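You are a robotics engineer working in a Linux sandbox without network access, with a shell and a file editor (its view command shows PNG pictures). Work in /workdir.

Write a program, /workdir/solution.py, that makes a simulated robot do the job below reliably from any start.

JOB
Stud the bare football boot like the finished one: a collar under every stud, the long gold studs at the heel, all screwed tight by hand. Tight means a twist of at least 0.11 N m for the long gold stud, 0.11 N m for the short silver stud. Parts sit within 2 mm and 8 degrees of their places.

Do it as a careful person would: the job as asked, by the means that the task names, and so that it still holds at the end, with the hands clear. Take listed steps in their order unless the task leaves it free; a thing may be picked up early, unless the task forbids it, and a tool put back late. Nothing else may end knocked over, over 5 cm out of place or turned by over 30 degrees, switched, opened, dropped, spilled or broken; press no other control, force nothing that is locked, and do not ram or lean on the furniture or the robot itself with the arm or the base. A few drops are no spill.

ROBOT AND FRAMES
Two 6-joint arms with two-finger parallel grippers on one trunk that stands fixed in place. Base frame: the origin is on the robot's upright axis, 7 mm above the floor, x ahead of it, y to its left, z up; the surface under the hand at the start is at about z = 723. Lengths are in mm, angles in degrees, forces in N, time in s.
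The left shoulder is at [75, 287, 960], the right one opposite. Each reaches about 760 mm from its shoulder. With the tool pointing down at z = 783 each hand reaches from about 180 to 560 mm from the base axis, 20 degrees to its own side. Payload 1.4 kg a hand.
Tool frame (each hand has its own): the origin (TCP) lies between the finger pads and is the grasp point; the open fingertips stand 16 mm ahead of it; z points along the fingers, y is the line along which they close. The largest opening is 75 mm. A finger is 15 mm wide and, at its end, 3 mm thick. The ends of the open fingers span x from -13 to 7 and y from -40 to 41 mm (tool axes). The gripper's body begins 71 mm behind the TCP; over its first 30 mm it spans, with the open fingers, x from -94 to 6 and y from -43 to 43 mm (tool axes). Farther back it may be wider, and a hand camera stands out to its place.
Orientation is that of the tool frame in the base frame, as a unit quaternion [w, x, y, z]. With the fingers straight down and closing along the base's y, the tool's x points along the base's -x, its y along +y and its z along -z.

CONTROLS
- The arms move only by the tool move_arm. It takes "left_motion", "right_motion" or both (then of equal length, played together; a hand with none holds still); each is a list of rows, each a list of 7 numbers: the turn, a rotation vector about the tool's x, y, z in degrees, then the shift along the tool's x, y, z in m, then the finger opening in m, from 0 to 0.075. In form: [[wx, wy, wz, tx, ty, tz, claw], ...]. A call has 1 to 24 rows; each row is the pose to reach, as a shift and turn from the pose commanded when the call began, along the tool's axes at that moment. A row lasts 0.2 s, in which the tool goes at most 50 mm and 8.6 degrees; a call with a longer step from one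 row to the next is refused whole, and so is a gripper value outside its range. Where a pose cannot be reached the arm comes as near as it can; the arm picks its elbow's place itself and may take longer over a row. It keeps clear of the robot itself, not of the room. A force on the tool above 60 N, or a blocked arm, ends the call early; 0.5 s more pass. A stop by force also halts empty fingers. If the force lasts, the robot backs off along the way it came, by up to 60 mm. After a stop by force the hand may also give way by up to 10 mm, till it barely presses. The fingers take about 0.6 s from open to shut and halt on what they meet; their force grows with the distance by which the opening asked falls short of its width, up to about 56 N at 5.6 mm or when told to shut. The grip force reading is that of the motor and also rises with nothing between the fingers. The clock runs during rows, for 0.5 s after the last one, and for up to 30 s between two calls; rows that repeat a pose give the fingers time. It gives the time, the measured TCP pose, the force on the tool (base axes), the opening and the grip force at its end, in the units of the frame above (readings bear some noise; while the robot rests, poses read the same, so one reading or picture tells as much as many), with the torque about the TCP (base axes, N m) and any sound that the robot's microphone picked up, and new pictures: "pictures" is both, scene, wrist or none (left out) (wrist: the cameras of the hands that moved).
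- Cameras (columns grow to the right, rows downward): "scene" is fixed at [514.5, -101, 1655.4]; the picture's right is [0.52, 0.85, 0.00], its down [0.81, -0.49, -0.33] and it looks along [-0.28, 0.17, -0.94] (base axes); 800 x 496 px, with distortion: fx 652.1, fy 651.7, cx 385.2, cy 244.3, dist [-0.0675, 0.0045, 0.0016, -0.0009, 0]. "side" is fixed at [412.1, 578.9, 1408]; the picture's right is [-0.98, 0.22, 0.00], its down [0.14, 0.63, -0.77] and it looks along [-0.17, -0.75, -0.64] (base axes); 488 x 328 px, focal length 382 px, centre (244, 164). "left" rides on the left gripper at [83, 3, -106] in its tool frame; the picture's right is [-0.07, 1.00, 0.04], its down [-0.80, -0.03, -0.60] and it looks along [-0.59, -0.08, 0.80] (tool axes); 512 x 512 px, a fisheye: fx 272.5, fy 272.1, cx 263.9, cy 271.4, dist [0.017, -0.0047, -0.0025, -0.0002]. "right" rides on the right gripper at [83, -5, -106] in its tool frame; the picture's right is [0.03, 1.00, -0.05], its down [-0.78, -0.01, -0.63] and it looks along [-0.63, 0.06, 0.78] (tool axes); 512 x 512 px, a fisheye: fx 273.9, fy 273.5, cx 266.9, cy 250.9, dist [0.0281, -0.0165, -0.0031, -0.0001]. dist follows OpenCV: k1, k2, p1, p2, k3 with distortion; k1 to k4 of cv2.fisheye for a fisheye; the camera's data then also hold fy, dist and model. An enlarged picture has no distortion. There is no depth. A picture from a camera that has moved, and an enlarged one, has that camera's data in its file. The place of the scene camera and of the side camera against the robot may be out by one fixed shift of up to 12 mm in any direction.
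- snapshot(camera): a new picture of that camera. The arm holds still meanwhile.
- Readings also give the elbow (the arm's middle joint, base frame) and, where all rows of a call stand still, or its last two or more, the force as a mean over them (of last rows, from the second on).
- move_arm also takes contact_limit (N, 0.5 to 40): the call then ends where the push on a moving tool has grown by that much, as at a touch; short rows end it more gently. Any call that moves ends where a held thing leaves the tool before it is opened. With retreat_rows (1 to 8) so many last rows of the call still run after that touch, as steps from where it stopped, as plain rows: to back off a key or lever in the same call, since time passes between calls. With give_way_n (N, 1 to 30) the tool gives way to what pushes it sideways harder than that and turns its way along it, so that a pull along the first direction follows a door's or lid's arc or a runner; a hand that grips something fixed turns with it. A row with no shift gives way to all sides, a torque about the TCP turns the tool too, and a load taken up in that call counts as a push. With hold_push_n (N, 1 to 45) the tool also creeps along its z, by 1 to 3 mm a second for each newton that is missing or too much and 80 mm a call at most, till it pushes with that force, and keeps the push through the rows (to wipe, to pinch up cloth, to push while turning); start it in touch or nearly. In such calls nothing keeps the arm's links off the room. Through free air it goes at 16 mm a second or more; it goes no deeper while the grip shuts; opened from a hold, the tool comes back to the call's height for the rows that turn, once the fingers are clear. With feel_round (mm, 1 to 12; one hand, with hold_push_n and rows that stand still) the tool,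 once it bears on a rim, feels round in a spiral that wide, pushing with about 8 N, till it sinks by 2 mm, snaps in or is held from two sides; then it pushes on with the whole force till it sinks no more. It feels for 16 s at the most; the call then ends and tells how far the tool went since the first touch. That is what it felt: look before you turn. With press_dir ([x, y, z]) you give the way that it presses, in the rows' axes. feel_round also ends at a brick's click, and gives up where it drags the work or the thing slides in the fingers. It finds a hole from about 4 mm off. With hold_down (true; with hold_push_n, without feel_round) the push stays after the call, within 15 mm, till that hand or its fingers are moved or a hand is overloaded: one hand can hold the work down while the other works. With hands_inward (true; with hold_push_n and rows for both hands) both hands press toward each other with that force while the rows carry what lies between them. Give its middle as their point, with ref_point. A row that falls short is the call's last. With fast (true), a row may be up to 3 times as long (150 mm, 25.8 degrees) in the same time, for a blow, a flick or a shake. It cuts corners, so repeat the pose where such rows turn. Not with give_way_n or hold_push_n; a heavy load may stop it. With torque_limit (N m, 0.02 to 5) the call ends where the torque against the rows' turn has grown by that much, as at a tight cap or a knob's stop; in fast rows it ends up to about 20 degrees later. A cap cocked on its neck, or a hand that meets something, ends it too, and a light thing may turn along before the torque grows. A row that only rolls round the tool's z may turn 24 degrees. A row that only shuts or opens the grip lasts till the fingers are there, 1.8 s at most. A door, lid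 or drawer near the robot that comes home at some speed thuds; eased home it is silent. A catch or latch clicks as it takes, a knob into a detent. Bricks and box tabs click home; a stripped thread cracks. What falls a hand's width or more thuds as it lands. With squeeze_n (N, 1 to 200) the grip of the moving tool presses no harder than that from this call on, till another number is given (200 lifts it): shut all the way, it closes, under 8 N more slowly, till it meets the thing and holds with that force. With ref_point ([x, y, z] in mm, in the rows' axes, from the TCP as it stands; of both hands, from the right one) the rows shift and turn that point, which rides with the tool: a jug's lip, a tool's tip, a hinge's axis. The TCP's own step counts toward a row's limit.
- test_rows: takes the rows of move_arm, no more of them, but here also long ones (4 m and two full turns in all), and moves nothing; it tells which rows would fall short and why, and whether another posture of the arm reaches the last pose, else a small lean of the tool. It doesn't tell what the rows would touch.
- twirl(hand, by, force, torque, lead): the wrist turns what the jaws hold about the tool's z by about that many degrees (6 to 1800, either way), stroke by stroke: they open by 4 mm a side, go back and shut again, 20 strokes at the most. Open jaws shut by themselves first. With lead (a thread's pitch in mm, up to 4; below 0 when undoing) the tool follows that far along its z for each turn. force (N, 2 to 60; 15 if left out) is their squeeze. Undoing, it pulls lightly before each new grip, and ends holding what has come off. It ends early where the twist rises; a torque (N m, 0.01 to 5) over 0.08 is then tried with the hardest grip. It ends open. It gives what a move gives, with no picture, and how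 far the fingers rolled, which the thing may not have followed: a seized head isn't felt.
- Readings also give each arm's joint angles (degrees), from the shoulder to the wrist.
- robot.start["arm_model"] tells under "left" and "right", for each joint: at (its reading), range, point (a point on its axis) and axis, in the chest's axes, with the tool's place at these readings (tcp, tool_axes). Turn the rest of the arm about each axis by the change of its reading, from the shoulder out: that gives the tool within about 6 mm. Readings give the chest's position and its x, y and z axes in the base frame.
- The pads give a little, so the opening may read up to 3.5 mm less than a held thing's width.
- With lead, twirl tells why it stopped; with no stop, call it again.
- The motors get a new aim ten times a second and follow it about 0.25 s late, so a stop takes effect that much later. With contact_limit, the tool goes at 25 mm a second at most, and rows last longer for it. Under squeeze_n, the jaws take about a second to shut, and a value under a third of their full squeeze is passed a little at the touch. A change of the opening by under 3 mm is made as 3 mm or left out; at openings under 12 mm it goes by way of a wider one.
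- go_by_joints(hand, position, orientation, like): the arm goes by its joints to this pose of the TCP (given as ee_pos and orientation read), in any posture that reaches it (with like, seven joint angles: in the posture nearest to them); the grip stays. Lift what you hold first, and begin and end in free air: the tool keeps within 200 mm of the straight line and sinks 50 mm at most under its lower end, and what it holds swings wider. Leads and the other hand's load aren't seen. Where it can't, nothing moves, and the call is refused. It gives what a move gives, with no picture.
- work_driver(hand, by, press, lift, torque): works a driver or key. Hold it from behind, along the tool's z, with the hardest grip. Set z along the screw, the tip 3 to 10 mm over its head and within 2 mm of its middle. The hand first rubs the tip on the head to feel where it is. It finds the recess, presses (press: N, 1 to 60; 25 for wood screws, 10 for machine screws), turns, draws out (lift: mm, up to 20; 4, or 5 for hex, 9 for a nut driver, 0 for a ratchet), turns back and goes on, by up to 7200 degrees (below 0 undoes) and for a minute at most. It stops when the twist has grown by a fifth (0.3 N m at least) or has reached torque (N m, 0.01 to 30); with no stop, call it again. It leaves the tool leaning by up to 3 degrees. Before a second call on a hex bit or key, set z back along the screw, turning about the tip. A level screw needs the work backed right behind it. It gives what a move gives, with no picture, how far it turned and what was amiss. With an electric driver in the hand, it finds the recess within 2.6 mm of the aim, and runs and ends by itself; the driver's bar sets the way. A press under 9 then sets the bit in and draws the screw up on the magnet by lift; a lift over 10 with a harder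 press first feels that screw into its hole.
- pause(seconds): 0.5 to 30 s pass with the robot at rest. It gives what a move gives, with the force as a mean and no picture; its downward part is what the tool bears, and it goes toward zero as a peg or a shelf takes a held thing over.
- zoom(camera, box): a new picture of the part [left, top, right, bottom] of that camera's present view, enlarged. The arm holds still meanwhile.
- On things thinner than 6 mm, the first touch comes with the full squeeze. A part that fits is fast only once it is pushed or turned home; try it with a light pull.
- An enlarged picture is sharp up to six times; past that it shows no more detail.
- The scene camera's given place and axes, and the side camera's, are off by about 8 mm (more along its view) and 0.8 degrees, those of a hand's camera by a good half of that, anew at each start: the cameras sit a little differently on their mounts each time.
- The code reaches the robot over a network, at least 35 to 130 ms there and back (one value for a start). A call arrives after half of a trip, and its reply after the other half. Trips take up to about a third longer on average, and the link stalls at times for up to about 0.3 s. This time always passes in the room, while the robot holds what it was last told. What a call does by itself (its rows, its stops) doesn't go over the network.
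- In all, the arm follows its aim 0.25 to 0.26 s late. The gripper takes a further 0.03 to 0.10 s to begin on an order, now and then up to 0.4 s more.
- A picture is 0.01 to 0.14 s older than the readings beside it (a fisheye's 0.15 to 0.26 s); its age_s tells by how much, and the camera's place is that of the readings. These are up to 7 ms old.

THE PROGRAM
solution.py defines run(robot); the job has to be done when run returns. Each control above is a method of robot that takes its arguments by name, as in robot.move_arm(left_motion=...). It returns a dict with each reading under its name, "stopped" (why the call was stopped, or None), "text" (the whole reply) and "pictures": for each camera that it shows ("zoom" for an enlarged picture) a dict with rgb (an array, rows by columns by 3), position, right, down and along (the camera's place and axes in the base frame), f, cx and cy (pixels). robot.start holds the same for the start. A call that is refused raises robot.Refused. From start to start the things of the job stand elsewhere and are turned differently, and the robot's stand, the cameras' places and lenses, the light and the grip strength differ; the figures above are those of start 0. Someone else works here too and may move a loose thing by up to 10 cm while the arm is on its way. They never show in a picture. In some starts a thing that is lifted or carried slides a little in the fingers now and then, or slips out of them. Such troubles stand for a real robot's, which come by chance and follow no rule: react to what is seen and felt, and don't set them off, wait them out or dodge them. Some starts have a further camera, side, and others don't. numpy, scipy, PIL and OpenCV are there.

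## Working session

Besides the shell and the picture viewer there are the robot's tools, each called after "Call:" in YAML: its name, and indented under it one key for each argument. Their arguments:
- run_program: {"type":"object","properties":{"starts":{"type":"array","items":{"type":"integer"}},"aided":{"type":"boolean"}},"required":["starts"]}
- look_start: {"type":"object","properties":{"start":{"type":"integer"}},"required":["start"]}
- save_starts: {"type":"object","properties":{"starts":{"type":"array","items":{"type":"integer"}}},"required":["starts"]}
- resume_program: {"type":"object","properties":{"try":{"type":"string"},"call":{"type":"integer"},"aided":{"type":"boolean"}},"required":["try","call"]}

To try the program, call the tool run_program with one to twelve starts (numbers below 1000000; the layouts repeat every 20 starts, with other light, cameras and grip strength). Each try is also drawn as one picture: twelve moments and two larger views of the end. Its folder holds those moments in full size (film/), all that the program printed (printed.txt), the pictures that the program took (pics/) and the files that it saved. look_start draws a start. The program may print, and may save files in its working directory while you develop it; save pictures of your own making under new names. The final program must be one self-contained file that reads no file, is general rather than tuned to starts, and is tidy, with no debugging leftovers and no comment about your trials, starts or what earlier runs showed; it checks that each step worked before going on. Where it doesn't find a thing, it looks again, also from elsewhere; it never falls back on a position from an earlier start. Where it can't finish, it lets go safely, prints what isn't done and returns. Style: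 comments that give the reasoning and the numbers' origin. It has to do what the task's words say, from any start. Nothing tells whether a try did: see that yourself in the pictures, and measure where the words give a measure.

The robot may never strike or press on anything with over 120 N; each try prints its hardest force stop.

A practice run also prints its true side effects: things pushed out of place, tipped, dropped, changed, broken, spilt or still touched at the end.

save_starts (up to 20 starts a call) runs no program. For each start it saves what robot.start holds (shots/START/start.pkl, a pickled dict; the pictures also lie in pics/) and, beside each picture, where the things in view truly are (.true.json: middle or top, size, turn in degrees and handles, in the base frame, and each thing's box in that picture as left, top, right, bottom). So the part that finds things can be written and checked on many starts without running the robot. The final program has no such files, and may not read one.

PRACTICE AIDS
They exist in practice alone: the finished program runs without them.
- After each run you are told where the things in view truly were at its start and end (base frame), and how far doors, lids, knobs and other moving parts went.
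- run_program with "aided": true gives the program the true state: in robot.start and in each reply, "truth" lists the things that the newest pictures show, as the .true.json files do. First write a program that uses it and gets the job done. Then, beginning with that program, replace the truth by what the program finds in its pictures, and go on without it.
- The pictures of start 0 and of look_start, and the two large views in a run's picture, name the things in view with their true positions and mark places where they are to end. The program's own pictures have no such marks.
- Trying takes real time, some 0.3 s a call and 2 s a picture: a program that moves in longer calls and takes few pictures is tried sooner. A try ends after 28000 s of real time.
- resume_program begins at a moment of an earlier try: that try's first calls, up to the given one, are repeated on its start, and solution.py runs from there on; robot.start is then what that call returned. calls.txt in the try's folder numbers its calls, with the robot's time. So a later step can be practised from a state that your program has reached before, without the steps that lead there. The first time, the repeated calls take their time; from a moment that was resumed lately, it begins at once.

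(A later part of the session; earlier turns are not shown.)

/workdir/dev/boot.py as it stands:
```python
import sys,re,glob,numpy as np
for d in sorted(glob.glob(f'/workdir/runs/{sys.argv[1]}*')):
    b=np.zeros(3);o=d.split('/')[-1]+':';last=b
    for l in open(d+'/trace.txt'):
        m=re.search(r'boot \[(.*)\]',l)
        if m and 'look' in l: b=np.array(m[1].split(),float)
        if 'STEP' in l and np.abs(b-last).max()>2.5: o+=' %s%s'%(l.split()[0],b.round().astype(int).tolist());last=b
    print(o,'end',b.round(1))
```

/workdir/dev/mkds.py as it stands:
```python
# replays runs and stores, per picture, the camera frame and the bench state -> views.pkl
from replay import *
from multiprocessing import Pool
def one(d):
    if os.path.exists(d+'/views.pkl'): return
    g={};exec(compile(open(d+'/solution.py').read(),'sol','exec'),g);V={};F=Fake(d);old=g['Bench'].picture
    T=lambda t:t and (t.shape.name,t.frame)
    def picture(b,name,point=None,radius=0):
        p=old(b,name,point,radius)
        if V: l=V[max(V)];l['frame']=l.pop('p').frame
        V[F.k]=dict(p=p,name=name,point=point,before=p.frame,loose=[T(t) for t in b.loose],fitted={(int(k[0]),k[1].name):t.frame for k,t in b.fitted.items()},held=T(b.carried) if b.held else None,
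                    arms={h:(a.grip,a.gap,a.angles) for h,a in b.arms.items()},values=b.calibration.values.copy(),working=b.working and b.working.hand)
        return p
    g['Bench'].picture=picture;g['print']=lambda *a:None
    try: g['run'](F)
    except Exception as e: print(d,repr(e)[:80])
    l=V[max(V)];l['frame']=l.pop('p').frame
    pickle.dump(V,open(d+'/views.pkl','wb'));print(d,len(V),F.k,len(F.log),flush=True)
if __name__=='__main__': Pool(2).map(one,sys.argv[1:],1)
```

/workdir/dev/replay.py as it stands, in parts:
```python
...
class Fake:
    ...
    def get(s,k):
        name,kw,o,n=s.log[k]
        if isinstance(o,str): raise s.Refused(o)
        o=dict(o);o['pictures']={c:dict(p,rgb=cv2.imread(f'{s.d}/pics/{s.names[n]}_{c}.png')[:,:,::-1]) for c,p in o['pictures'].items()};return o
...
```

Call:
run_program:
  starts: [62,64,65,52,46,47,48,49,50,51,53,55]

```text
start 62: the program ran to its end; ended at 2501 s after 1651 calls; force stops 0; side effects: none; picture: runs/025_start62/film.png
truly, at the start (base frame, mm): stud collar middle [321.0, 116.0, 746.0], turned -101.0 degrees; stud collar middle [310.0, 63.0, 746.0], turned -101.0 degrees; stud collar middle [299.0, 11.0, 746.0], turned -101.0 degrees; stud collar middle [373.0, 105.0, 746.0], turned -101.0 degrees; stud collar middle [363.0, 53.0, 746.0], turned -101.0 degrees; stud collar middle [352.0, 0.0, 746.0], turned -101.0 degrees; long gold stud middle [261.0, -97.0, 741.0], turned 56.0 degrees; long gold stud middle [340.0, -226.0, 741.0], turned -31.0 degrees; short silver stud middle [278.0, -26.0, 741.0], turned -114.0 degrees; short silver stud middle [289.0, -153.0, 750.0], turned -101.0 degrees; short silver stud middle [226.0, -218.0, 741.0], turned 53.0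 degrees; short silver stud middle [226.0, -269.0, 741.0], turned -100.0 degrees; bare football boot middle [443.0, -182.0, 813.0], turned -101.0 degrees; finished football boot middle [503.0, 119.0, 824.0], turned -101.0 degrees; boot work board middle [400.0, -24.0, 737.0], turned -101.0 degrees
truly, at the end (base frame, mm): stud collar middle [480.0, -90.0, 891.0], turned -140.0 degrees; stud collar middle [454.0, -258.0, 891.0], turned -150.0 degrees; stud collar middle [402.0, -249.0, 891.0], turned -149.0 degrees; stud collar middle [408.0, -200.0, 891.0], turned -147.0 degrees; stud collar middle [440.0, -81.0, 891.0], turned -122.0 degrees; stud collar middle [466.0, -212.0, 891.0], turned -157.0 degrees; long gold stud middle [481.0, -89.0, 899.0], turned -139.0 degrees; long gold stud middle [440.0, -81.0, 899.0], turned -124.0 degrees; short silver stud middle [454.0, -258.0, 897.0], turned -167.0 degrees; short silver stud middle [466.0, -211.0, 897.0], turned -54.0 degrees; short silver stud middle [408.0, -200.0, 897.0], turned -128.0 degrees; short silver stud middle [402.0, -248.0, 897.0], turned -163.0 degrees; bare football boot middle [442.0, -178.0, 813.0], turned -101.0 degrees; boot work board middle [399.0, -23.0, 737.0], turned -101.0 degrees
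far heel: long gold stud on its collar, twisted with 0.36 N m
near heel: long gold stud on its collar, twisted with 0.34 N m
far middle: short silver stud on its collar, twisted with 0.37 N m
far toe: short silver stud on its collar, twisted with 0.33 N m
near middle: short silver stud on its collar, twisted with 0.35 N m
near toe: short silver stud on its collar, twisted with 0.33 N m
All six studs are on their collars and tight.

start 64: the program ran to its end; ended at 2772 s after 1842 calls; force stops 0; side effects: none; picture: runs/025_start64/film.png
truly, at the start (base frame, mm): stud collar middle [398.0, 39.0, 742.0], turned -99.0 degrees; stud collar middle [390.0, -11.0, 742.0], turned -99.0 degrees; stud collar middle [383.0, -62.0, 742.0], turned -99.0 degrees; stud collar middle [449.0, 32.0, 742.0], turned -99.0 degrees; stud collar middle [441.0, -19.0, 742.0], turned -144.0 degrees; stud collar middle [433.0, -70.0, 742.0], turned -99.0 degrees; long gold stud middle [447.0, -182.0, 738.0], turned -9.0 degrees; long gold stud middle [395.0, -296.0, 738.0], turned -15.0 degrees; short silver stud middle [316.0, -156.0, 730.0], turned 23.0 degrees; short silver stud middle [412.0, -260.0, 738.0], turned -125.0 degrees; short silver stud middle [341.0, -273.0, 738.0], turned 155.0 degrees; short silver stud middle [421.0, -380.0, 738.0], turned 111.0 degrees; bare football boot middle [529.0, -240.0, 807.0], turned -99.0 degrees; boot work board middle [480.0, -91.0, 734.0], turned -99.0 degrees; finished football boot middle [572.0, 51.0, 818.0], turned -99.0 degrees
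truly, at the end (base frame, mm): stud collar middle [491.0, -303.0, 881.0], turned -142.0 degrees; stud collar middle [561.0, -148.0, 881.0], turned -130.0 degrees; stud collar middle [541.0, -311.0, 881.0], turned -144.0 degrees; stud collar middle [521.0, -142.0, 881.0], turned -123.0 degrees; stud collar middle [495.0, -256.0, 881.0], turned 170.0 degrees; stud collar middle [551.0, -266.0, 881.0], turned -100.0 degrees; long gold stud middle [561.0, -148.0, 889.0], turned 159.0 degrees; long gold stud middle [521.0, -142.0, 889.0], turned -144.0 degrees; short silver stud middle [551.0, -265.0, 887.0], turned 12.0 degrees; short silver stud middle [495.0, -256.0, 887.0], turned -168.0 degrees; short silver stud middle [491.0, -303.0, 887.0], turned -113.0 degrees; short silver stud middle [541.0, -311.0, 887.0], turned -134.0 degrees
far heel: long gold stud on its collar, twisted with 0.26 N m
far middle: short silver stud on its collar, twisted with 0.21 N m
near heel: long gold stud on its collar, twisted with 0.26 N m
far toe: short silver stud on its collar, twisted with 0.27 N m
near middle: short silver stud on its collar, twisted with 0.27 N m
near toe: short silver stud on its collar, twisted with 0.22 N m
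All six studs are on their collars and tight.

start 65: the program ran to its end; ended at 2389 s after 1521 calls; force stops 0; side effects: none; picture: runs/025_start65/film.png
truly, at the start (base frame, mm): stud collar middle [413.0, -1.0, 751.0], turned -101.0 degrees; stud collar middle [403.0, -52.0, 751.0], turned -101.0 degrees; stud collar middle [392.0, -104.0, 751.0], turned -101.0 degrees; stud collar middle [464.0, -11.0, 751.0], turned -101.0 degrees; stud collar middle [454.0, -62.0, 751.0], turned -101.0 degrees; stud collar middle [444.0, -114.0, 751.0], turned -101.0 degrees; long gold stud middle [318.0, -140.0, 738.0], turned -112.0 degrees; long gold stud middle [395.0, -378.0, 747.0], turned 119.0 degrees; short silver stud middle [464.0, -214.0, 747.0], turned -89.0 degrees; short silver stud middle [417.0, -254.0, 747.0], turned -172.0 degrees; short silver stud middle [417.0, -325.0, 747.0], turned 128.0 degrees; short silver stud middle [376.0, -418.0, 747.0], turned 127.0 degrees; bare football boot middle [534.0, -292.0, 817.0], turned -101.0 degrees; boot work board middle [491.0, -138.0, 743.0], turned -101.0 degrees; finished football boot middle [592.0, 3.0, 828.0], turned -101.0 degrees
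truly, at the end (base frame, mm): stud collar middle [530.0, -194.0, 893.0], turned -129.0 degrees; stud collar middle [570.0, -202.0, 893.0], turned -138.0 degrees; stud collar middle [498.0, -310.0, 893.0], turned -108.0 degrees; stud collar middle [542.0, -368.0, 893.0], turned -147.0 degrees; stud collar middle [492.0, -357.0, 893.0], turned -135.0 degrees; stud collar middle [555.0, -322.0, 893.0], turned -119.0 degrees; long gold stud middle [570.0, -202.0, 901.0], turned -13.0 degrees; long gold stud middle [530.0, -194.0, 901.0], turned 50.0 degrees; short silver stud middle [555.0, -321.0, 899.0], turned 10.0 degrees; short silver stud middle [543.0, -367.0, 899.0], turned 33.0 degrees; short silver stud middle [492.0, -357.0, 899.0], turned -11.0 degrees; short silver stud middle [499.0, -310.0, 899.0], turned 36.0 degrees; bare football boot middle [532.0, -289.0, 817.0], turned -101.0 degrees
far heel: long gold stud on its collar, twisted with 0.30 N m
far middle: short silver stud on its collar, twisted with 0.30 N m
far toe: short silver stud on its collar, twisted with 0.24 N m
near heel: long gold stud on its collar, twisted with 0.25 N m
near middle: short silver stud on its collar, twisted with 0.24 N m
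near toe: short silver stud on its collar, twisted with 0.25 N m
All six studs are on their collars and tight.

start 52: the program ran to its end; ended at 4059 s after 2865 calls; force stops 0; side effects: none; picture: runs/025_start52/film.png
truly, at the start (base frame, mm): stud collar middle [380.0, 282.0, 750.0], turned -81.0 degrees; stud collar middle [388.0, 229.0, 750.0], turned -81.0 degrees; stud collar middle [397.0, 176.0, 750.0], turned -81.0 degrees; stud collar middle [433.0, 290.0, 750.0], turned -81.0 degrees; stud collar middle [441.0, 237.0, 750.0], turned -81.0 degrees; stud collar middle [449.0, 185.0, 750.0], turned -81.0 degrees; long gold stud middle [394.0, 92.0, 746.0], turned -6.0 degrees; long gold stud middle [425.0, -105.0, 746.0], turned 90.0 degrees; short silver stud middle [355.0, 36.0, 738.0], turned 10.0 degrees; short silver stud middle [418.0, 17.0, 751.0], turned 173.0 degrees; short silver stud middle [488.0, 15.0, 746.0], turned -50.0 degrees; short silver stud middle [506.0, -135.0, 746.0], turned -126.0 degrees; finished football boot middle [549.0, 347.0, 828.0], turned -81.0 degrees; boot work board middle [502.0, 178.0, 742.0], turned -81.0 degrees; bare football boot middle [597.0, 46.0, 818.0], turned -81.0 degrees
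truly, at the end (base frame, mm): stud collar middle [585.0, -25.0, 895.0], turned -143.0 degrees; stud collar middle [574.0, 22.0, 895.0], turned -105.0 degrees; stud collar middle [602.0, 150.0, 895.0], turned -72.0 degrees; stud collar middle [560.0, 143.0, 895.0], turned -82.0 degrees; stud collar middle [631.0, 31.0, 895.0], turned -80.0 degrees; stud collar middle [636.0, -16.0, 895.0], turned -79.0 degrees; long gold stud middle [602.0, 150.0, 903.0], turned 123.0 degrees; long gold stud middle [561.0, 143.0, 903.0], turned 171.0 degrees; short silver stud middle [631.0, 32.0, 901.0], turned 151.0 degrees; short silver stud middle [636.0, -16.0, 901.0], turned -31.0 degrees; short silver stud middle [585.0, -25.0, 901.0], turned -139.0 degrees; short silver stud middle [574.0, 22.0, 901.0], turned -166.0 degrees; finished football boot middle [549.0, 349.0, 828.0], turned -81.0 degrees
far heel: long gold stud on its collar, twisted with 0.35 N m
near heel: long gold stud on its collar, twisted with 0.35 N m
far middle: short silver stud on its collar, twisted with 0.33 N m
far toe: short silver stud on its collar, twisted with 0.35 N m
near middle: short silver stud on its collar, twisted with 0.34 N m
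near toe: short silver stud on its collar, twisted with 0.40 N m
All six studs are on their collars and tight.

start 46: the program ran to its end; ended at 2985 s after 2169 calls; force stops 0; side effects: none; picture: runs/025_start46/film.png
truly, at the start (base frame, mm): stud collar middle [422.0, 165.0, 746.0], turned -81.0 degrees; stud collar middle [431.0, 111.0, 746.0], turned -81.0 degrees; stud collar middle [439.0, 57.0, 746.0], turned -81.0 degrees; stud collar middle [476.0, 174.0, 746.0], turned -81.0 degrees; stud collar middle [484.0, 120.0, 746.0], turned -81.0 degrees; stud collar middle [493.0, 66.0, 746.0], turned -81.0 degrees; long gold stud middle [513.0, -22.0, 741.0], turned 36.0 degrees; long gold stud middle [586.0, -248.0, 741.0], turned -124.0 degrees; short silver stud middle [378.0, 61.0, 732.0], turned 61.0 degrees; short silver stud middle [525.0, -104.0, 741.0], turned -163.0 degrees; short silver stud middle [539.0, -155.0, 741.0], turned 140.0 degrees; short silver stud middle [548.0, -261.0, 741.0], turned -68.0 degrees; finished football boot middle [595.0, 234.0, 826.0], turned -81.0 degrees; boot work board middle [548.0, 60.0, 737.0], turned -81.0 degrees; bare football boot middle [645.0, -75.0, 814.0], turned -81.0 degrees
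truly, at the end (base frame, mm): stud collar middle [609.0, 19.0, 894.0], turned -99.0 degrees; stud collar middle [687.0, -145.0, 894.0], turned -116.0 degrees; stud collar middle [623.0, -106.0, 894.0], turned -96.0 degrees; stud collar middle [651.0, 26.0, 894.0], turned -81.0 degrees; stud collar middle [634.0, -154.0, 894.0], turned -117.0 degrees; stud collar middle [681.0, -96.0, 894.0], turned -102.0 degrees; long gold stud middle [514.0, -21.0, 741.0], turned 36.0 degrees; long gold stud middle [651.0, 26.0, 902.0], turned -135.0 degrees; short silver stud middle [681.0, -96.0, 899.0], turned -147.0 degrees; short silver stud middle [525.0, -103.0, 741.0], turned -162.0 degrees; short silver stud middle [686.0, -145.0, 900.0], turned -161.0 degrees; short silver stud middle [706.0, 28.0, 733.0], turned 4.0 degrees; boot work board middle [548.0, 61.0, 737.0], turned -81.0 degrees; bare football boot middle [647.0, -72.0, 814.0], turned -80.0 degrees; finished football boot middle [595.0, 234.0, 826.0], turned -81.0 degrees
far heel: a collar is gone from its socket
far heel: a collar is gone from its socket
far heel: the fingers did not get hold of a collar
far heel: the fingers did not get down to their place
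far heel: long gold stud on its collar, twisted with 0.32 N m
far middle: the fingers did not get hold of a short silver stud
far middle: a short silver stud is no longer where it was seen
far middle: the right arm did not get to its aim: stopped in row 1 (right hand): the held thing left the tool; the commanded pose is now the measured one
far middle: short silver stud on its collar, twisted with 0.25 N m
far toe: short silver stud on its collar, twisted with 0.26 N m
near heel: the right arm cannot reach that far
^^^^^^^
RuntimeError: too many setbacks

start 47: the program ran to its end; ended at 2865 s after 2004 calls; force stops 0; side effects: none; picture: runs/025_start47/film.png
truly, at the start (base frame, mm): stud collar middle [315.0, 115.0, 751.0], turned -82.0 degrees; stud collar middle [323.0, 62.0, 751.0], turned -82.0 degrees; stud collar middle [330.0, 9.0, 751.0], turned -82.0 degrees; stud collar middle [368.0, 123.0, 751.0], turned -82.0 degrees; stud collar middle [376.0, 70.0, 751.0], turned -82.0 degrees; stud collar middle [383.0, 17.0, 751.0], turned -82.0 degrees; long gold stud middle [395.0, -105.0, 747.0], turned 38.0 degrees; long gold stud middle [453.0, -228.0, 747.0], turned 67.0 degrees; short silver stud middle [271.0, -46.0, 738.0], turned 2.0 degrees; short silver stud middle [342.0, -132.0, 747.0], turned 155.0 degrees; short silver stud middle [402.0, -170.0, 747.0], turned 42.0 degrees; short silver stud middle [464.0, -286.0, 747.0], turned -164.0 degrees; finished football boot middle [486.0, 179.0, 829.0], turned -82.0 degrees; bare football boot middle [529.0, -125.0, 818.0], turned -82.0 degrees; boot work board middle [437.0, 10.0, 743.0], turned -82.0 degrees
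truly, at the end (base frame, mm): stud collar middle [561.0, -146.0, 896.0], turned -124.0 degrees; stud collar middle [565.0, -194.0, 896.0], turned -126.0 degrees; stud collar middle [513.0, -201.0, 896.0], turned -114.0 degrees; stud collar middle [494.0, -31.0, 896.0], turned -96.0 degrees; stud collar middle [536.0, -25.0, 896.0], turned -130.0 degrees; stud collar middle [504.0, -154.0, 896.0], turned -98.0 degrees; long gold stud middle [561.0, 14.0, 747.0], turned 50.0 degrees; long gold stud middle [535.0, -25.0, 904.0], turned -117.0 degrees; short silver stud middle [561.0, -145.0, 902.0], turned -96.0 degrees; short silver stud middle [504.0, -154.0, 902.0], turned -156.0 degrees; short silver stud middle [513.0, -201.0, 902.0], turned -88.0 degrees; short silver stud middle [565.0, -193.0, 902.0], turned -42.0 degrees
far heel: long gold stud on its collar, twisted with 0.31 N m
far middle: short silver stud on its collar, twisted with 0.36 N m
far toe: short silver stud on its collar, twisted with 0.33 N m
near heel: the right arm did not get to its aim: stopped in row 2 (right hand): the held thing left the tool; the commanded pose is now the measured one
near heel: the right arm did not get to its aim: stopped in row 6 (right hand): the held thing left the tool; the commanded pose is now the measured one
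near heel: a long gold stud is no longer where it was seen
near heel: no hand can get at a long gold stud
near heel: no hand can get at a long gold stud
near heel: no hand can get at a long gold stud
near middle: the right arm did not get to its aim: stopped in row 14 (right hand): the held thing left the tool; the commanded pose is now the measured one
near middle: short silver stud on its collar, twisted with 0.37 N m
near toe: short silver stud on its collar, twisted with 0.35 N m
Not done: near heel long gold stud

start 48: the program ran to its end; ended at 2853 s after 1837 calls; force stops 0; side effects: none; picture: runs/025_start48/film.png
truly, at the start (base frame, mm): stud collar middle [280.0, 140.0, 748.0], turned -83.0 degrees; stud collar middle [287.0, 87.0, 748.0], turned -83.0 degrees; stud collar middle [294.0, 33.0, 748.0], turned 134.0 degrees; stud collar middle [334.0, 147.0, 748.0], turned -83.0 degrees; stud collar middle [340.0, 94.0, 748.0], turned -83.0 degrees; stud collar middle [347.0, 40.0, 748.0], turned -83.0 degrees; long gold stud middle [307.0, -70.0, 744.0], turned 23.0 degrees; long gold stud middle [373.0, -180.0, 744.0], turned 145.0 degrees; short silver stud middle [246.0, -31.0, 735.0], turned -50.0 degrees; short silver stud middle [305.0, -114.0, 744.0], turned -141.0 degrees; short silver stud middle [308.0, -159.0, 744.0], turned -44.0 degrees; short silver stud middle [296.0, -238.0, 744.0], turned 83.0 degrees; bare football boot middle [492.0, -104.0, 815.0], turned -83.0 degrees; finished football boot middle [453.0, 202.0, 827.0], turned -83.0 degrees; boot work board middle [400.0, 32.0, 739.0], turned -83.0 degrees
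truly, at the end (base frame, mm): stud collar middle [524.0, -175.0, 894.0], turned -136.0 degrees; stud collar middle [522.0, -126.0, 894.0], turned -131.0 degrees; stud collar middle [472.0, -181.0, 894.0], turned 83.0 degrees; stud collar middle [500.0, -5.0, 894.0], turned -116.0 degrees; stud collar middle [458.0, -9.0, 894.0], turned -99.0 degrees; stud collar middle [464.0, -132.0, 894.0], turned -110.0 degrees; long gold stud middle [458.0, -9.0, 902.0], turned 8.0 degrees; long gold stud middle [500.0, -4.0, 902.0], turned 71.0 degrees; short silver stud middle [472.0, -180.0, 899.0], turned 32.0 degrees; short silver stud middle [524.0, -175.0, 899.0], turned 49.0 degrees; short silver stud middle [464.0, -132.0, 899.0], turned -22.0 degrees; short silver stud middle [522.0, -126.0, 899.0], turned 36.0 degrees; finished football boot middle [453.0, 203.0, 827.0], turned -83.0 degrees
far heel: long gold stud on its collar, twisted with 0.33 N m
far middle: short silver stud on its collar, twisted with 0.36 N m
near heel: long gold stud on its collar, twisted with 0.36 N m
far toe: short silver stud on its collar, twisted with 0.35 N m
near middle: short silver stud on its collar, twisted with 0.28 N m
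near toe: the right arm did not get to its aim: stopped in row 6 (right hand): the held thing left the tool; the commanded pose is now the measured one
near toe: short silver stud on its collar, twisted with 0.29 N m
All six studs are on their collars and tight.

start 49: the program ran to its end; ended at 2836 s after 1911 calls; force stops 1, the hardest at 60 N; side effects: none; picture: runs/025_start49/film.png
truly, at the start (base frame, mm): stud collar middle [293.0, 12.0, 754.0], turned 53.0 degrees; stud collar middle [287.0, -42.0, 754.0], turned -96.0 degrees; stud collar middle [281.0, -96.0, 754.0], turned -96.0 degrees; stud collar middle [347.0, 6.0, 754.0], turned -96.0 degrees; stud collar middle [341.0, -48.0, 754.0], turned -96.0 degrees; stud collar middle [335.0, -102.0, 754.0], turned -96.0 degrees; long gold stud middle [331.0, -224.0, 750.0], turned 17.0 degrees; long gold stud middle [317.0, -380.0, 750.0], turned 140.0 degrees; short silver stud middle [282.0, -134.0, 750.0], turned 140.0 degrees; short silver stud middle [353.0, -278.0, 750.0], turned 86.0 degrees; short silver stud middle [238.0, -306.0, 750.0], turned 132.0 degrees; short silver stud middle [302.0, -414.0, 750.0], turned -64.0 degrees; bare football boot middle [442.0, -278.0, 822.0], turned -96.0 degrees; boot work board middle [385.0, -122.0, 746.0], turned -96.0 degrees; finished football boot middle [477.0, 31.0, 833.0], turned -96.0 degrees
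truly, at the end (base frame, mm): stud collar middle [459.0, -353.0, 901.0], turned -8.0 degrees; stud collar middle [432.0, -176.0, 901.0], turned -126.0 degrees; stud collar middle [405.0, -347.0, 901.0], turned -143.0 degrees; stud collar middle [468.0, -305.0, 901.0], turned -143.0 degrees; stud collar middle [409.0, -298.0, 901.0], turned -146.0 degrees; stud collar middle [474.0, -182.0, 901.0], turned -99.0 degrees; long gold stud middle [432.0, -176.0, 909.0], turned 153.0 degrees; long gold stud middle [474.0, -181.0, 909.0], turned 142.0 degrees; short silver stud middle [467.0, -305.0, 907.0], turned 142.0 degrees; short silver stud middle [406.0, -347.0, 907.0], turned 142.0 degrees; short silver stud middle [409.0, -298.0, 907.0], turned 34.0 degrees; short silver stud middle [459.0, -354.0, 907.0], turned 155.0 degrees; bare football boot middle [442.0, -274.0, 822.0], turned -97.0 degrees
far heel: a long gold stud is no longer where it was seen
far heel: long gold stud on its collar, twisted with 0.34 N m
far middle: the fingers did not get down to their place
far middle: short silver stud on its collar, twisted with 0.40 N m
far toe: short silver stud on its collar, twisted with 0.33 N m
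near heel: long gold stud on its collar, twisted with 0.33 N m
near toe: the fingers did not get hold of a short silver stud
near toe: short silver stud on its collar, twisted with 0.34 N m
near middle: the right arm did not get to its aim: stopped in row 5 (right hand): the force on the tool passed its limit at 60 N (the readings are from after the stop); the commanded pose is now the measured one
near middle: short silver stud on its collar, twisted with 0.33 N m
All six studs are on their collars and tight.

start 50: the program ran to its end; ended at 2420 s after 1764 calls; force stops 0; side effects: none; picture: runs/025_start50/film.png
truly, at the start (base frame, mm): stud collar middle [347.0, 123.0, 756.0], turned -78.0 degrees; stud collar middle [357.0, 73.0, 756.0], turned -78.0 degrees; stud collar middle [368.0, 23.0, 756.0], turned -78.0 degrees; stud collar middle [397.0, 134.0, 756.0], turned -78.0 degrees; stud collar middle [408.0, 83.0, 756.0], turned -78.0 degrees; stud collar middle [418.0, 33.0, 756.0], turned -78.0 degrees; long gold stud middle [412.0, -84.0, 762.0], turned 156.0 degrees; long gold stud middle [398.0, -256.0, 752.0], turned 8.0 degrees; short silver stud middle [443.0, -77.0, 752.0], turned -125.0 degrees; short silver stud middle [372.0, -158.0, 752.0], turned -157.0 degrees; short silver stud middle [429.0, -168.0, 760.0], turned -78.0 degrees; short silver stud middle [564.0, -298.0, 743.0], turned -96.0 degrees; finished football boot middle [507.0, 195.0, 831.0], turned -78.0 degrees; bare football boot middle [567.0, -94.0, 821.0], turned -78.0 degrees; boot work board middle [470.0, 29.0, 748.0], turned -78.0 degrees
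truly, at the end (base frame, mm): stud collar middle [549.0, -129.0, 895.0], turned -96.0 degrees; stud collar middle [571.0, -4.0, 895.0], turned -100.0 degrees; stud collar middle [562.0, -174.0, 895.0], turned -100.0 degrees; stud collar middle [604.0, -117.0, 895.0], turned -126.0 degrees; stud collar middle [531.0, -13.0, 895.0], turned -78.0 degrees; stud collar middle [612.0, -163.0, 895.0], turned -131.0 degrees; long gold stud middle [531.0, -12.0, 903.0], turned 145.0 degrees; long gold stud middle [570.0, -3.0, 903.0], turned 101.0 degrees; short silver stud middle [550.0, -129.0, 901.0], turned 102.0 degrees; short silver stud middle [612.0, -162.0, 901.0], turned 93.0 degrees; short silver stud middle [604.0, -116.0, 901.0], turned -94.0 degrees; short silver stud middle [563.0, -174.0, 901.0], turned 93.0 degrees; finished football boot middle [507.0, 196.0, 831.0], turned -78.0 degrees
far heel: long gold stud on its collar, twisted with 0.35 N m
far middle: short silver stud on its collar, twisted with 0.35 N m
far toe: short silver stud on its collar, twisted with 0.33 N m
near heel: long gold stud on its collar, twisted with 0.33 N m
near middle: short silver stud on its collar, twisted with 0.33 N m
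near toe: short silver stud on its collar, twisted with 0.35 N m
All six studs are on their collars and tight.

start 51: the program ran to its end; ended at 3032 s after 2271 calls; force stops 0; side effects: none; picture: runs/025_start51/film.png
truly, at the start (base frame, mm): stud collar middle [296.0, 258.0, 754.0], turned -82.0 degrees; stud collar middle [304.0, 204.0, 754.0], turned -82.0 degrees; stud collar middle [312.0, 151.0, 754.0], turned -82.0 degrees; stud collar middle [350.0, 266.0, 754.0], turned -82.0 degrees; stud collar middle [358.0, 212.0, 754.0], turned -82.0 degrees; stud collar middle [366.0, 159.0, 754.0], turned -82.0 degrees; long gold stud middle [309.0, 22.0, 750.0], turned 167.0 degrees; long gold stud middle [430.0, -78.0, 750.0], turned 35.0 degrees; short silver stud middle [264.0, 34.0, 741.0], turned 63.0 degrees; short silver stud middle [358.0, -9.0, 758.0], turned -82.0 degrees; short silver stud middle [364.0, -54.0, 758.0], turned -25.0 degrees; short silver stud middle [346.0, -141.0, 750.0], turned -30.0 degrees; finished football boot middle [469.0, 323.0, 833.0], turned -82.0 degrees; boot work board middle [419.0, 151.0, 746.0], turned -82.0 degrees; bare football boot middle [514.0, 16.0, 822.0], turned -82.0 degrees
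truly, at the end (base frame, mm): stud collar middle [512.0, 102.0, 901.0], turned -110.0 degrees; stud collar middle [591.0, -52.0, 901.0], turned -109.0 degrees; stud collar middle [519.0, -31.0, 901.0], turned -72.0 degrees; stud collar middle [543.0, -75.0, 901.0], turned -83.0 degrees; stud collar middle [572.0, -6.0, 901.0], turned -99.0 degrees; stud collar middle [474.0, 84.0, 901.0], turned -48.0 degrees; long gold stud middle [512.0, 103.0, 909.0], turned -60.0 degrees; long gold stud middle [474.0, 84.0, 909.0], turned -65.0 degrees; short silver stud middle [519.0, -31.0, 907.0], turned -49.0 degrees; short silver stud middle [591.0, -52.0, 907.0], turned 105.0 degrees; short silver stud middle [573.0, -6.0, 907.0], turned 174.0 degrees; short silver stud middle [543.0, -74.0, 907.0], turned -93.0 degrees; finished football boot middle [468.0, 325.0, 833.0], turned -82.0 degrees
far heel: long gold stud on its collar, twisted with 0.34 N m
near heel: a long gold stud is no longer where it was seen
near heel: long gold stud on its collar, twisted with 0.33 N m
far middle: the right arm cannot reach that far
far middle: short silver stud on its collar, twisted with 0.36 N m
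far toe: short silver stud on its collar, twisted with 0.33 N m
near middle: short silver stud on its collar, twisted with 0.34 N m
near toe: short silver stud on its collar, twisted with 0.37 N m
All six studs are on their collars and tight.

start 53: the program ran to its end; ended at 2921 s after 2166 calls; force stops 0; side effects: none; picture: runs/025_start53/film.png
truly, at the start (base frame, mm): stud collar middle [424.0, 139.0, 751.0], turned -85.0 degrees; stud collar middle [429.0, 88.0, 751.0], turned -85.0 degrees; stud collar middle [434.0, 38.0, 751.0], turned -85.0 degrees; stud collar middle [475.0, 144.0, 751.0], turned -85.0 degrees; stud collar middle [480.0, 93.0, 751.0], turned -85.0 degrees; stud collar middle [484.0, 42.0, 751.0], turned -85.0 degrees; long gold stud middle [532.0, -35.0, 747.0], turned -141.0 degrees; long gold stud middle [436.0, -188.0, 747.0], turned 85.0 degrees; short silver stud middle [387.0, -133.0, 738.0], turned -141.0 degrees; short silver stud middle [495.0, -124.0, 747.0], turned -85.0 degrees; short silver stud middle [450.0, -165.0, 752.0], turned -130.0 degrees; short silver stud middle [440.0, -223.0, 747.0], turned -7.0 degrees; bare football boot middle [617.0, -99.0, 815.0], turned -85.0 degrees; boot work board middle [535.0, 33.0, 743.0], turned -85.0 degrees
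truly, at the end (base frame, mm): stud collar middle [593.0, -169.0, 889.0], turned -135.0 degrees; stud collar middle [634.0, -5.0, 889.0], turned -108.0 degrees; stud collar middle [594.0, -6.0, 889.0], turned -107.0 degrees; stud collar middle [645.0, -121.0, 889.0], turned -119.0 degrees; stud collar middle [643.0, -167.0, 889.0], turned -121.0 degrees; stud collar middle [589.0, -123.0, 889.0], turned -90.0 degrees; long gold stud middle [634.0, -5.0, 897.0], turned 9.0 degrees; long gold stud middle [594.0, -6.0, 897.0], turned 11.0 degrees; short silver stud middle [593.0, -168.0, 894.0], turned -2.0 degrees; short silver stud middle [589.0, -122.0, 894.0], turned 0.0 degrees; short silver stud middle [643.0, -167.0, 894.0], turned 110.0 degrees; short silver stud middle [645.0, -121.0, 894.0], turned 0.0 degrees
far heel: long gold stud on its collar, twisted with 0.30 N m
far middle: short silver stud on its collar, twisted with 0.32 N m
far toe: short silver stud on its collar, twisted with 0.23 N m
near heel: long gold stud on its collar, twisted with 0.29 N m
near middle: short silver stud on its collar, twisted with 0.29 N m
near toe: the right arm did not get to its aim: stopped in row 1 (right hand): the held thing left the tool; the commanded pose is now the measured one
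near toe: short silver stud on its collar, twisted with 0.26 N m
All six studs are on their collars and tight.

start 55: the program ran to its end; ended at 3077 s after 2042 calls; force stops 0; side effects: none; picture: runs/025_start55/film.png
truly, at the start (base frame, mm): stud collar middle [370.0, 193.0, 745.0], turned -94.0 degrees; stud collar middle [367.0, 141.0, 745.0], turned -94.0 degrees; stud collar middle [364.0, 88.0, 745.0], turned -94.0 degrees; stud collar middle [423.0, 190.0, 745.0], turned -94.0 degrees; stud collar middle [420.0, 137.0, 745.0], turned -94.0 degrees; stud collar middle [416.0, 84.0, 745.0], turned -94.0 degrees; long gold stud middle [333.0, -23.0, 741.0], turned 145.0 degrees; long gold stud middle [402.0, -163.0, 741.0], turned -32.0 degrees; short silver stud middle [292.0, 43.0, 732.0], turned -128.0 degrees; short silver stud middle [345.0, -86.0, 741.0], turned 1.0 degrees; short silver stud middle [372.0, -118.0, 749.0], turned 35.0 degrees; short silver stud middle [334.0, -189.0, 741.0], turned -83.0 degrees; finished football boot middle [548.0, 220.0, 822.0], turned -94.0 degrees; bare football boot middle [528.0, -82.0, 811.0], turned -94.0 degrees; boot work board middle [466.0, 67.0, 737.0], turned -94.0 degrees
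truly, at the end (base frame, mm): stud collar middle [519.0, 19.0, 888.0], turned -94.0 degrees; stud collar middle [559.0, -106.0, 888.0], turned -141.0 degrees; stud collar middle [501.0, -149.0, 888.0], turned -129.0 degrees; stud collar middle [502.0, -102.0, 888.0], turned -134.0 degrees; stud collar middle [552.0, -154.0, 888.0], turned -140.0 degrees; stud collar middle [561.0, 15.0, 888.0], turned -98.0 degrees; long gold stud middle [560.0, 15.0, 896.0], turned 89.0 degrees; long gold stud middle [519.0, 19.0, 896.0], turned 93.0 degrees; short silver stud middle [502.0, -101.0, 893.0], turned 126.0 degrees; short silver stud middle [501.0, -149.0, 893.0], turned 126.0 degrees; short silver stud middle [559.0, -106.0, 893.0], turned 38.0 degrees; short silver stud middle [552.0, -153.0, 893.0], turned 108.0 degrees
far heel: a collar is gone from its socket
far heel: long gold stud on its collar, twisted with 0.39 N m
near heel: long gold stud on its collar, twisted with 0.35 N m
far middle: short silver stud on its collar, twisted with 0.37 N m
far toe: short silver stud on its collar, twisted with 0.35 N m
near middle: short silver stud on its collar, twisted with 0.36 N m
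near toe: short silver stud on its collar, twisted with 0.36 N m
All six studs are on their collars and tight.
```

```bash
cd /workdir && for d in runs/025_*; do cp -n solution.py $d/; done; (nohup dev/py dev/mkds.py runs/025_start{47,46,49,51,55,48} > /tmp/mkds.log 2>&1 &); python3 dev/boot.py 025; for s in 46 47 48 49 51 53 55; do echo $s $(grep SETBACK runs/025_start$s/trace.txt | sed -E 's/SETBACK//; s/the (right|left) arm did not get to its aim: stopped in row [0-9]+ .(right|left) hand.: //' | cut -c1-32 | tr '\n' ' '); done
```

```text
025_start46: [736][-2, -3, 0] [1160][-1, 0, 0] [1722][4, 0, 1] [2164][2, 4, 0] end [1.9 2.6 0.6]
025_start47: [185][1, -3, 0] [222][1, 1, 0] end [-0.2  2.4  0.1]
025_start48: [1381][-2, 3, 0] end [-1.5  1.8 -0.9]
025_start49: [1326][-3, 2, -1] [1702][0, 2, 0] end [-0.1  2.9 -0.5]
025_start50: [163][0, -3, 0] [204][0, 0, 0] [1062][4, -3, 2] end [ 2.9 -4.5  1. ]
025_start51: [594][0, 3, 1] [972][-5, 4, 0] [1164][10, 6, 8] [1322][14, 2, 9] [1778][19, -5, 16] [2015][20, -11, 17] end [ 19.6 -12.9  17.2]
025_start52: [2051][1, 5, 1] end [2.8 6.8 1.1]
025_start53: [152][0, -3, 0] [190][0, 0, 0] [1366][1, 3, -1] end [-0.6  2.  -3.6]
025_start55: [1365][3, 5, 0] end [ 4.4  6.1 -0.9]
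025_start62: [940][0, 3, 1] end [-0.6  3.   0.5]
025_start64: [1348][-1, 4, 0] end [-1.2  4.5 -0.1]
025_start65: end [-1.7  3.2 -0.2]
46 [373] a collar is gone from its [548] a collar is gone from its [613] the fingers did not get h [665] the fingers did not get d [1284] the fingers did not get [1318] a short silver stud is n [1722] the held thing left the [2169] the right arm cannot rea
47 [1413] the held thing left the [1480] the held thing left the [1507] a long gold stud is no l [1525] no hand can get at a lon [1541] no hand can get at a lon [1557] no hand can get at a lon [1591] the held thing left the
48 [1784] the held thing left the
49 [267] a long gold stud is no lo [582] the fingers did not get d [1346] the fingers did not get [1702] the force on the tool pa
51 [604] a long gold stud is no lo [1164] the right arm cannot rea
53 [2058] the held thing left the
55 [336] a collar is gone from its
```

```bash
cd /workdir; dev/tr 025_start47 1385 1600 'view|look|settle|found scene short' | cut -c1-130 | head -50; cat /tmp/mkds.log
```

```text
[1387] fitted short 35.95 [-.24 .3 8.37] [.9 .2] free [-1.01 .3 8.55]
[1387] STEP 3 long gold stud time 1875.40
[1387] grasp right long gold stud [-56.63 -107.55 6.03] cost 129.07 gap 41 yaw -.06 tilt 15.00 False
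[1391] examine long gold stud 41.40 [-.33 .21 -.42] [.5 -.87 -.] [.51 -.86 -.02]
[1404] closed 24.91 22.50 [-.21 -.02 .48 .15 .21 -.6]
[1405] resting 104.79 14.79 243 49 right [58, 54, 63, 68, 72]
[1405] aside [-35. -260. 2.43] -80.00
[1413] BALK [6.85 40.75 101.8 38.02 104.03 78.] ["right joints allow a turn about the tool's z of: [30.0, -200.0]", 'stopped in ro
[1413] SETBACK the right arm did not get to its aim: stopped in row 2 (right hand): the held thing left the tool; the commanded po
[1413] STEP 3 long gold stud time 1916.60
[1432] resting 104.79 14.79 271 51 right [58, 54, 63, 68, 72]
[1432] aside [-147. -380. -6.27] 20.00
[1439] grasp right long gold stud [-144. -378.33 -.8] cost 2.19 gap 29 yaw 19.84 tilt -32.00 True
[1442] examine long gold stud 53.05 [-.82 -.15 -1.84] [.94 .34 -.] [.88 .47 -.02]
[1455] closed 12.95 17.80 [1.1 -.22 .54 -.01 -.04 -.32]
[1456] bring 3 long gold stud hold 58.03 run 13 corner [-2.15 . 14.47]
[1460] held [41.4 41.06 35.91] [.96 -.02 2.18 -.28 .71] gap 12.65
[1460] off [-4.89 3.64 33.66]
[1463] held [36.75 31.66 32.09] [-.25 .02 . -.02 .18] gap 12.65
[1463] off [2.8 -1.75 6.79]
[1468] held [39.75 37.53 33.36] [-.04 .01 .03 .02 -.07] gap 12.65
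[1468] off [-.54 -.59 6.87]
[1474] held [40.4 33.92 34.34] [-.05 .01 . .01 .01] gap 12.65
[1474] off [-.39 -.03 7.66]
[1475] BALK [24.48 23.06 109.22 -3.48 67.44 -13.3] ["right joints allow a turn about the tool's z of: [130.0, -100.0]", 'heard: th
[1475] trouble the right arm did not get to its aim: stopped in row 6 (right hand): the held thing left the tool; the commanded po
[1480] SETBACK the right arm did not get to its aim: stopped in row 6 (right hand): the held thing left the tool; the commanded po
[1480] STEP 3 long gold stud time 1994.40
[1499] grasp right long gold stud [51.43 -50.58 166.2] cost .14 gap 29 yaw 20.00 tilt 42.00 True
[1503] examine long gold stud .00 [. . 4.] [. . 1.] [. . 1.]
[1506] again .00 [. . 4.] [. . 1.]
[1507] SETBACK a long gold stud is no longer where it was seen
[1507] STEP 3 long gold stud time 2027.90
[1525] found scene long gold stud [122.46 -14.5 6.04] [-.66 .75 -.03] 60.45
[1525] SETBACK no hand can get at a long gold stud
[1525] STEP 3 long gold stud time 2035.20
[1541] found scene long gold stud [122.47 -14.52 6.04] [-.66 .75 -.03] 59.95
[1541] SETBACK no hand can get at a long gold stud
[1541] STEP 3 long gold stud time 2035.20
[1557] found scene long gold stud [122.46 -14.5 6.04] [-.66 .75 -.03] 59.95
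[1557] SETBACK no hand can get at a long gold stud
[1557] STEP 4 short silver stud time 2035.20
[1573] found scene long gold stud [122.47 -14.51 6.04] [-.66 .75 -.03] 59.95
[1573] grasp right short silver stud [-112. -124.71 6.07] cost 123.67 gap 41 yaw -3.25 tilt 8.00 False
[1576] examine short silver stud 54.50 [-.13 .2 -.26] [.55 .84 -.] [.55 .83 -.]
[1589] closed 20.22 22.90 [.23 .3 -.12 -.42 -.37 .33]
[1590] resting 98.39 8.39 260 57 right [58, 54, 63, 68, 72]
[1590] aside [-119. -140. 1.83] 120.00
[1591] BALK [30.51 26.86 115.68 37.77 87.55 -36.57] ["right joints allow a turn about the tool's z of: [160.0, -80.0]", 'stopped i
[1591] SETBACK the right arm did not get to its aim: stopped in row 14 (right hand): the held thing left the tool; the commanded p
```

```bash
cd /workdir && cat > dev/call.py <<'E'
from replay import *
for a in sys.argv[1:]:
    n,ks=a.split(':');F=Fake('/workdir/runs/'+n)
    for k in map(int,ks.split(',')):
        name,kw,o,_=F.log[k];h='left' if 'left_motion' in kw else 'right'
        print(n[4:],k,name[:4],len(kw.get(h+'_motion',[])),kw.get('squeeze_n'),'t',o['time'],'w',o[h+'_grip_width'],'g',o[h+'_grip_force'],'F',o[h+'_contact_force'],(o['stopped'] or '')[:17],[l[:50] for l in o['text'].split('\n') if 'heard' in l])
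E
dev/py dev/call.py 025_start47:1410,1413,1414,1472,1475,1590,1591 025_start48:1784 025_start46:1721,1722,1723 025_start53:2057,2058,2059 | sed -E 's/([ [-])0\./\1./g'; dev/tr 025_start48 1765 1830 'view|look|settle' | cut -c1-120 | head -22;  timeout 100 dev/py dev/replay.py 025_start47 4 400 1412 1442 1460 1474
```

```text
[1765] ran [-.5 -1.16 -.67] 11.37 .05
[1770] fitted short 42.20 [-.42 -.02 9.36] [.25 -.35] free [-1.12 -.03 9.63]
[1774] closed 11.37 height 9.36 True 2771.80
[1776] ran [-.34 -.94 -.06] 11.37 .06
[1781] fitted short 42.70 [-.46 -.19 8.92] [.25 -.33] free [-1.27 -.21 9.24]
[1782] closed 11.37 height 8.92 True 2790.80
[1784] BALK [21.84 17.88 101.4 30.37 113.36 30.98] ["right joints allow a turn about the tool's z of: [80.0, -150.0]", '
[1784] SETBACK the right arm did not get to its aim: stopped in row 6 (right hand): the held thing left the tool; the co
[1784] STEP 5 short silver stud time 2797.30
[1805] stroke right 19 36.00 99.04
[1823] fitted short 29.65 [-.06 -.09 8.57] [.43 -.17] free [-.23 -.09 8.63]
[1824] closed 11.67 height 8.57 False 2835.00
[1830] tighten .29 [[.04, .18, .33, .4, .4], [11.4, 11.1, 11.4, 11.4, 11.7]] 5 .11Traceback (most recent call last):
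  File "/workdir/dev/call.py", line 6, in <module>
    print(n[4:],k,name[:4],len(kw.get(h+'_motion',[])),kw.get('squeeze_n'),'t',o['time'],'w',o[h+'_grip_width'],'g',o[h+'_grip_force'],'F',o[h+'_contact_force'],(o['stopped'] or '')[:17],[l[:50] for l in o['text'].split('\n') if 'heard' in l])
                                                                               ~^^^^^^^^
KeyError: 'time'
```

View /tmp/m.png

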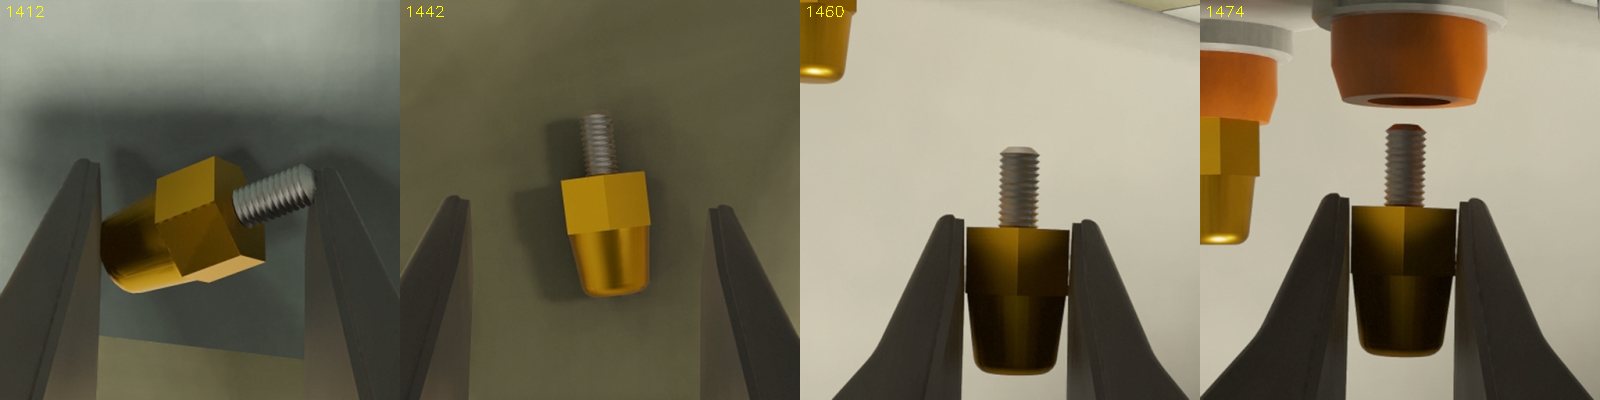

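```bash
cd /workdir && sed -i "s/o\['time'\],'w',o\[h+'_grip_width'\],'g',o\[h+'_grip_force'\],'F',o\[h+'_contact_force'\]/o.get('time'),'w',o.get(h+'_grip_width'),'g',o.get(h+'_grip_force'),'F',o.get(h+'_contact_force'),o.get(h+'_ee_pos')/" dev/call.py; dev/py dev/call.py 025_start47:1410,1413,1414,1472,1475,1590,1591 025_start48:1784 025_start46:1721,1722,1723 025_start53:2057,2058,2059 | sed -E 's/([ [-])0\./\1./g'; grep -c 'held thing left\|slipped' runs/02[45]*/printed.txt | tr '\n' ' ' | sed 's#runs/##g; s#/printed.txt##g'
```

```text
start47 1410 snap 0 None t None w None g None F None None  []
start47 1413 move 2 None t 1916.6 w 14.0 g 19.8 F [.5, -.5, .3] [434.3, -252.5, 756.3] stopped in row 2  []
start47 1414 move 9 None t 1919.0 w 14.0 g 19.6 F [.8, .2, -.5] [435.9, -253.3, 793.6]  []
start47 1472 move 2 None t 1985.9 w 12.7 g 22.4 F [-.2, .2, -.8] [492.1, -45.0, 914.5]  []
start47 1475 move 8 None t 1988.4 w .0 g 44.6 F [-.8, -.1, 1.0] [491.5, -44.1, 904.0] stopped in row 6  ['heard: thud']
start47 1590 move 9 None t 2147.5 w 20.3 g 21.8 F [.3, .8, .9] [340.5, -135.3, 794.3]  []
start47 1591 move 15 None t 2152.2 w .0 g 32.7 F [1.0, .6, -.5] [327.1, -163.8, 796.4] stopped in row 14 []
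start48 1784 move 16 None t 2797.3 w .0 g 18.4 F [.1, -1.0, -.6] [476.3, -180.7, 921.2] stopped in row 6  []
start46 1721 move 1 None t 2379.8 w .0 g 14.2 F [6.1, .2, 2.4] [669.1, -102.6, 923.0]  []
start46 1722 move 1 None t 2380.8 w .0 g 14.7 F [.8, .4, 1.8] [669.3, -103.3, 922.7] stopped in row 1  []
start46 1723 move 1 200 t 2381.8 w 30.9 g .2 F [-.1, .4, .1] [669.6, -104.5, 923.1]  []
start53 2057 move 1 35 t 2805.7 w 8.6 g 34.7 F [-7.2, 1.2, -.1] [590.5, -175.3, 918.7]  []
start53 2058 move 1 None t 2807.4 w .0 g 39.3 F [.4, -.4, .7] [593.7, -171.5, 923.9] stopped in row 1  []
start53 2059 move 1 200 t 2808.4 w 29.0 g .1 F [3.7, .1, .0] [594.0, -171.5, 924.0]  []
024_start40:0 024_start41:0 024_start42:0 024_start43:0 024_start44:0 024_start45:0 024_start52:0 024_start54:1 025_start46:1 025_start47:3 025_start48:1 025_start49:0 025_start50:0 025_start51:0 025_start52:0 025_start53:1 025_start55:0 025_start62:0 025_start64:0 025_start65:0 
```

```bash
cd /workdir && cat > dev/depth.py <<'E'
import sys,re,glob,numpy as np
R=[]
for d in sorted(glob.glob(f'/workdir/runs/{sys.argv[1]}*')):
    c=None
    for l in open(d+'/trace.txt'):
        v=[np.array(x.split(),float) for x in re.findall(r'\[([-\d. e]*)\]',l)];w=l.split()
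        if len(w)<2: continue
        if w[1]=='bring': c=v[1].copy() if 'stud' in l else None;h=np.radians(float(w[w.index('hold')+1]))
        elif c is None: continue
        elif w[1]=='held': c-=v[2][:3];g=float(w[-1])
        elif w[1] in('turned','BALK'):
            R.append(((20.9-c[2])*np.cos(h)+c[0]*np.sin(h),np.degrees(h),c[0],c[2],g,float(w[-1]) if w[1]=='turned' else 0,int(d[-2:])));c=None
R=np.array(R);np.set_printoptions(precision=1,suppress=True);print(len(R),'corner grips',(R[:,4]>12).sum(),'snapped',((R[:,4]>12)&(R[:,5]<12)).sum())
C=R[R[:,4]>12];print(np.percentile(C,[0,5,25,50,75,95,100],axis=0)[:,:4].T);print(C[C[:,5]<12][np.argsort(C[C[:,5]<12][:,0])][:10])
E
python3 dev/depth.py '02[45]'
```

```text
111 corner grips 103 snapped 21
[[-0.6  0.7  1.5  2.1  2.6  4.4  5.2]
 [30.8 54.6 57.9 58.1 58.6 68.  72.2]
 [-4.8 -3.7 -2.8 -2.1 -1.6  0.3  2.2]
 [10.  11.7 12.9 13.5 14.  14.8 17.4]]
[[ 0.2 58.5 -3.9 14.1 12.9 11.1 64. ]
 [ 0.7 57.5 -3.1 14.6 12.6 11.  65. ]
 [ 0.8 58.4 -3.3 14.  12.7 11.2 47. ]
 [ 1.1 58.3 -3.4 13.2 13.  11.5 44. ]
 [ 1.3 58.6 -3.1 13.3 13.  11.2 45. ]
 [ 1.5 58.6 -2.6 13.7 12.9 11.1 64. ]
 [ 1.6 58.2 -2.8 13.3 13.  11.3 52. ]
 [ 1.7 58.1 -3.2 12.6 12.6 11.  65. ]
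 [ 1.7 58.1 -2.6 13.4 12.8 11.1 48. ]
 [ 1.9 58.  -2.1 14.  12.6 11.  65. ]]
```

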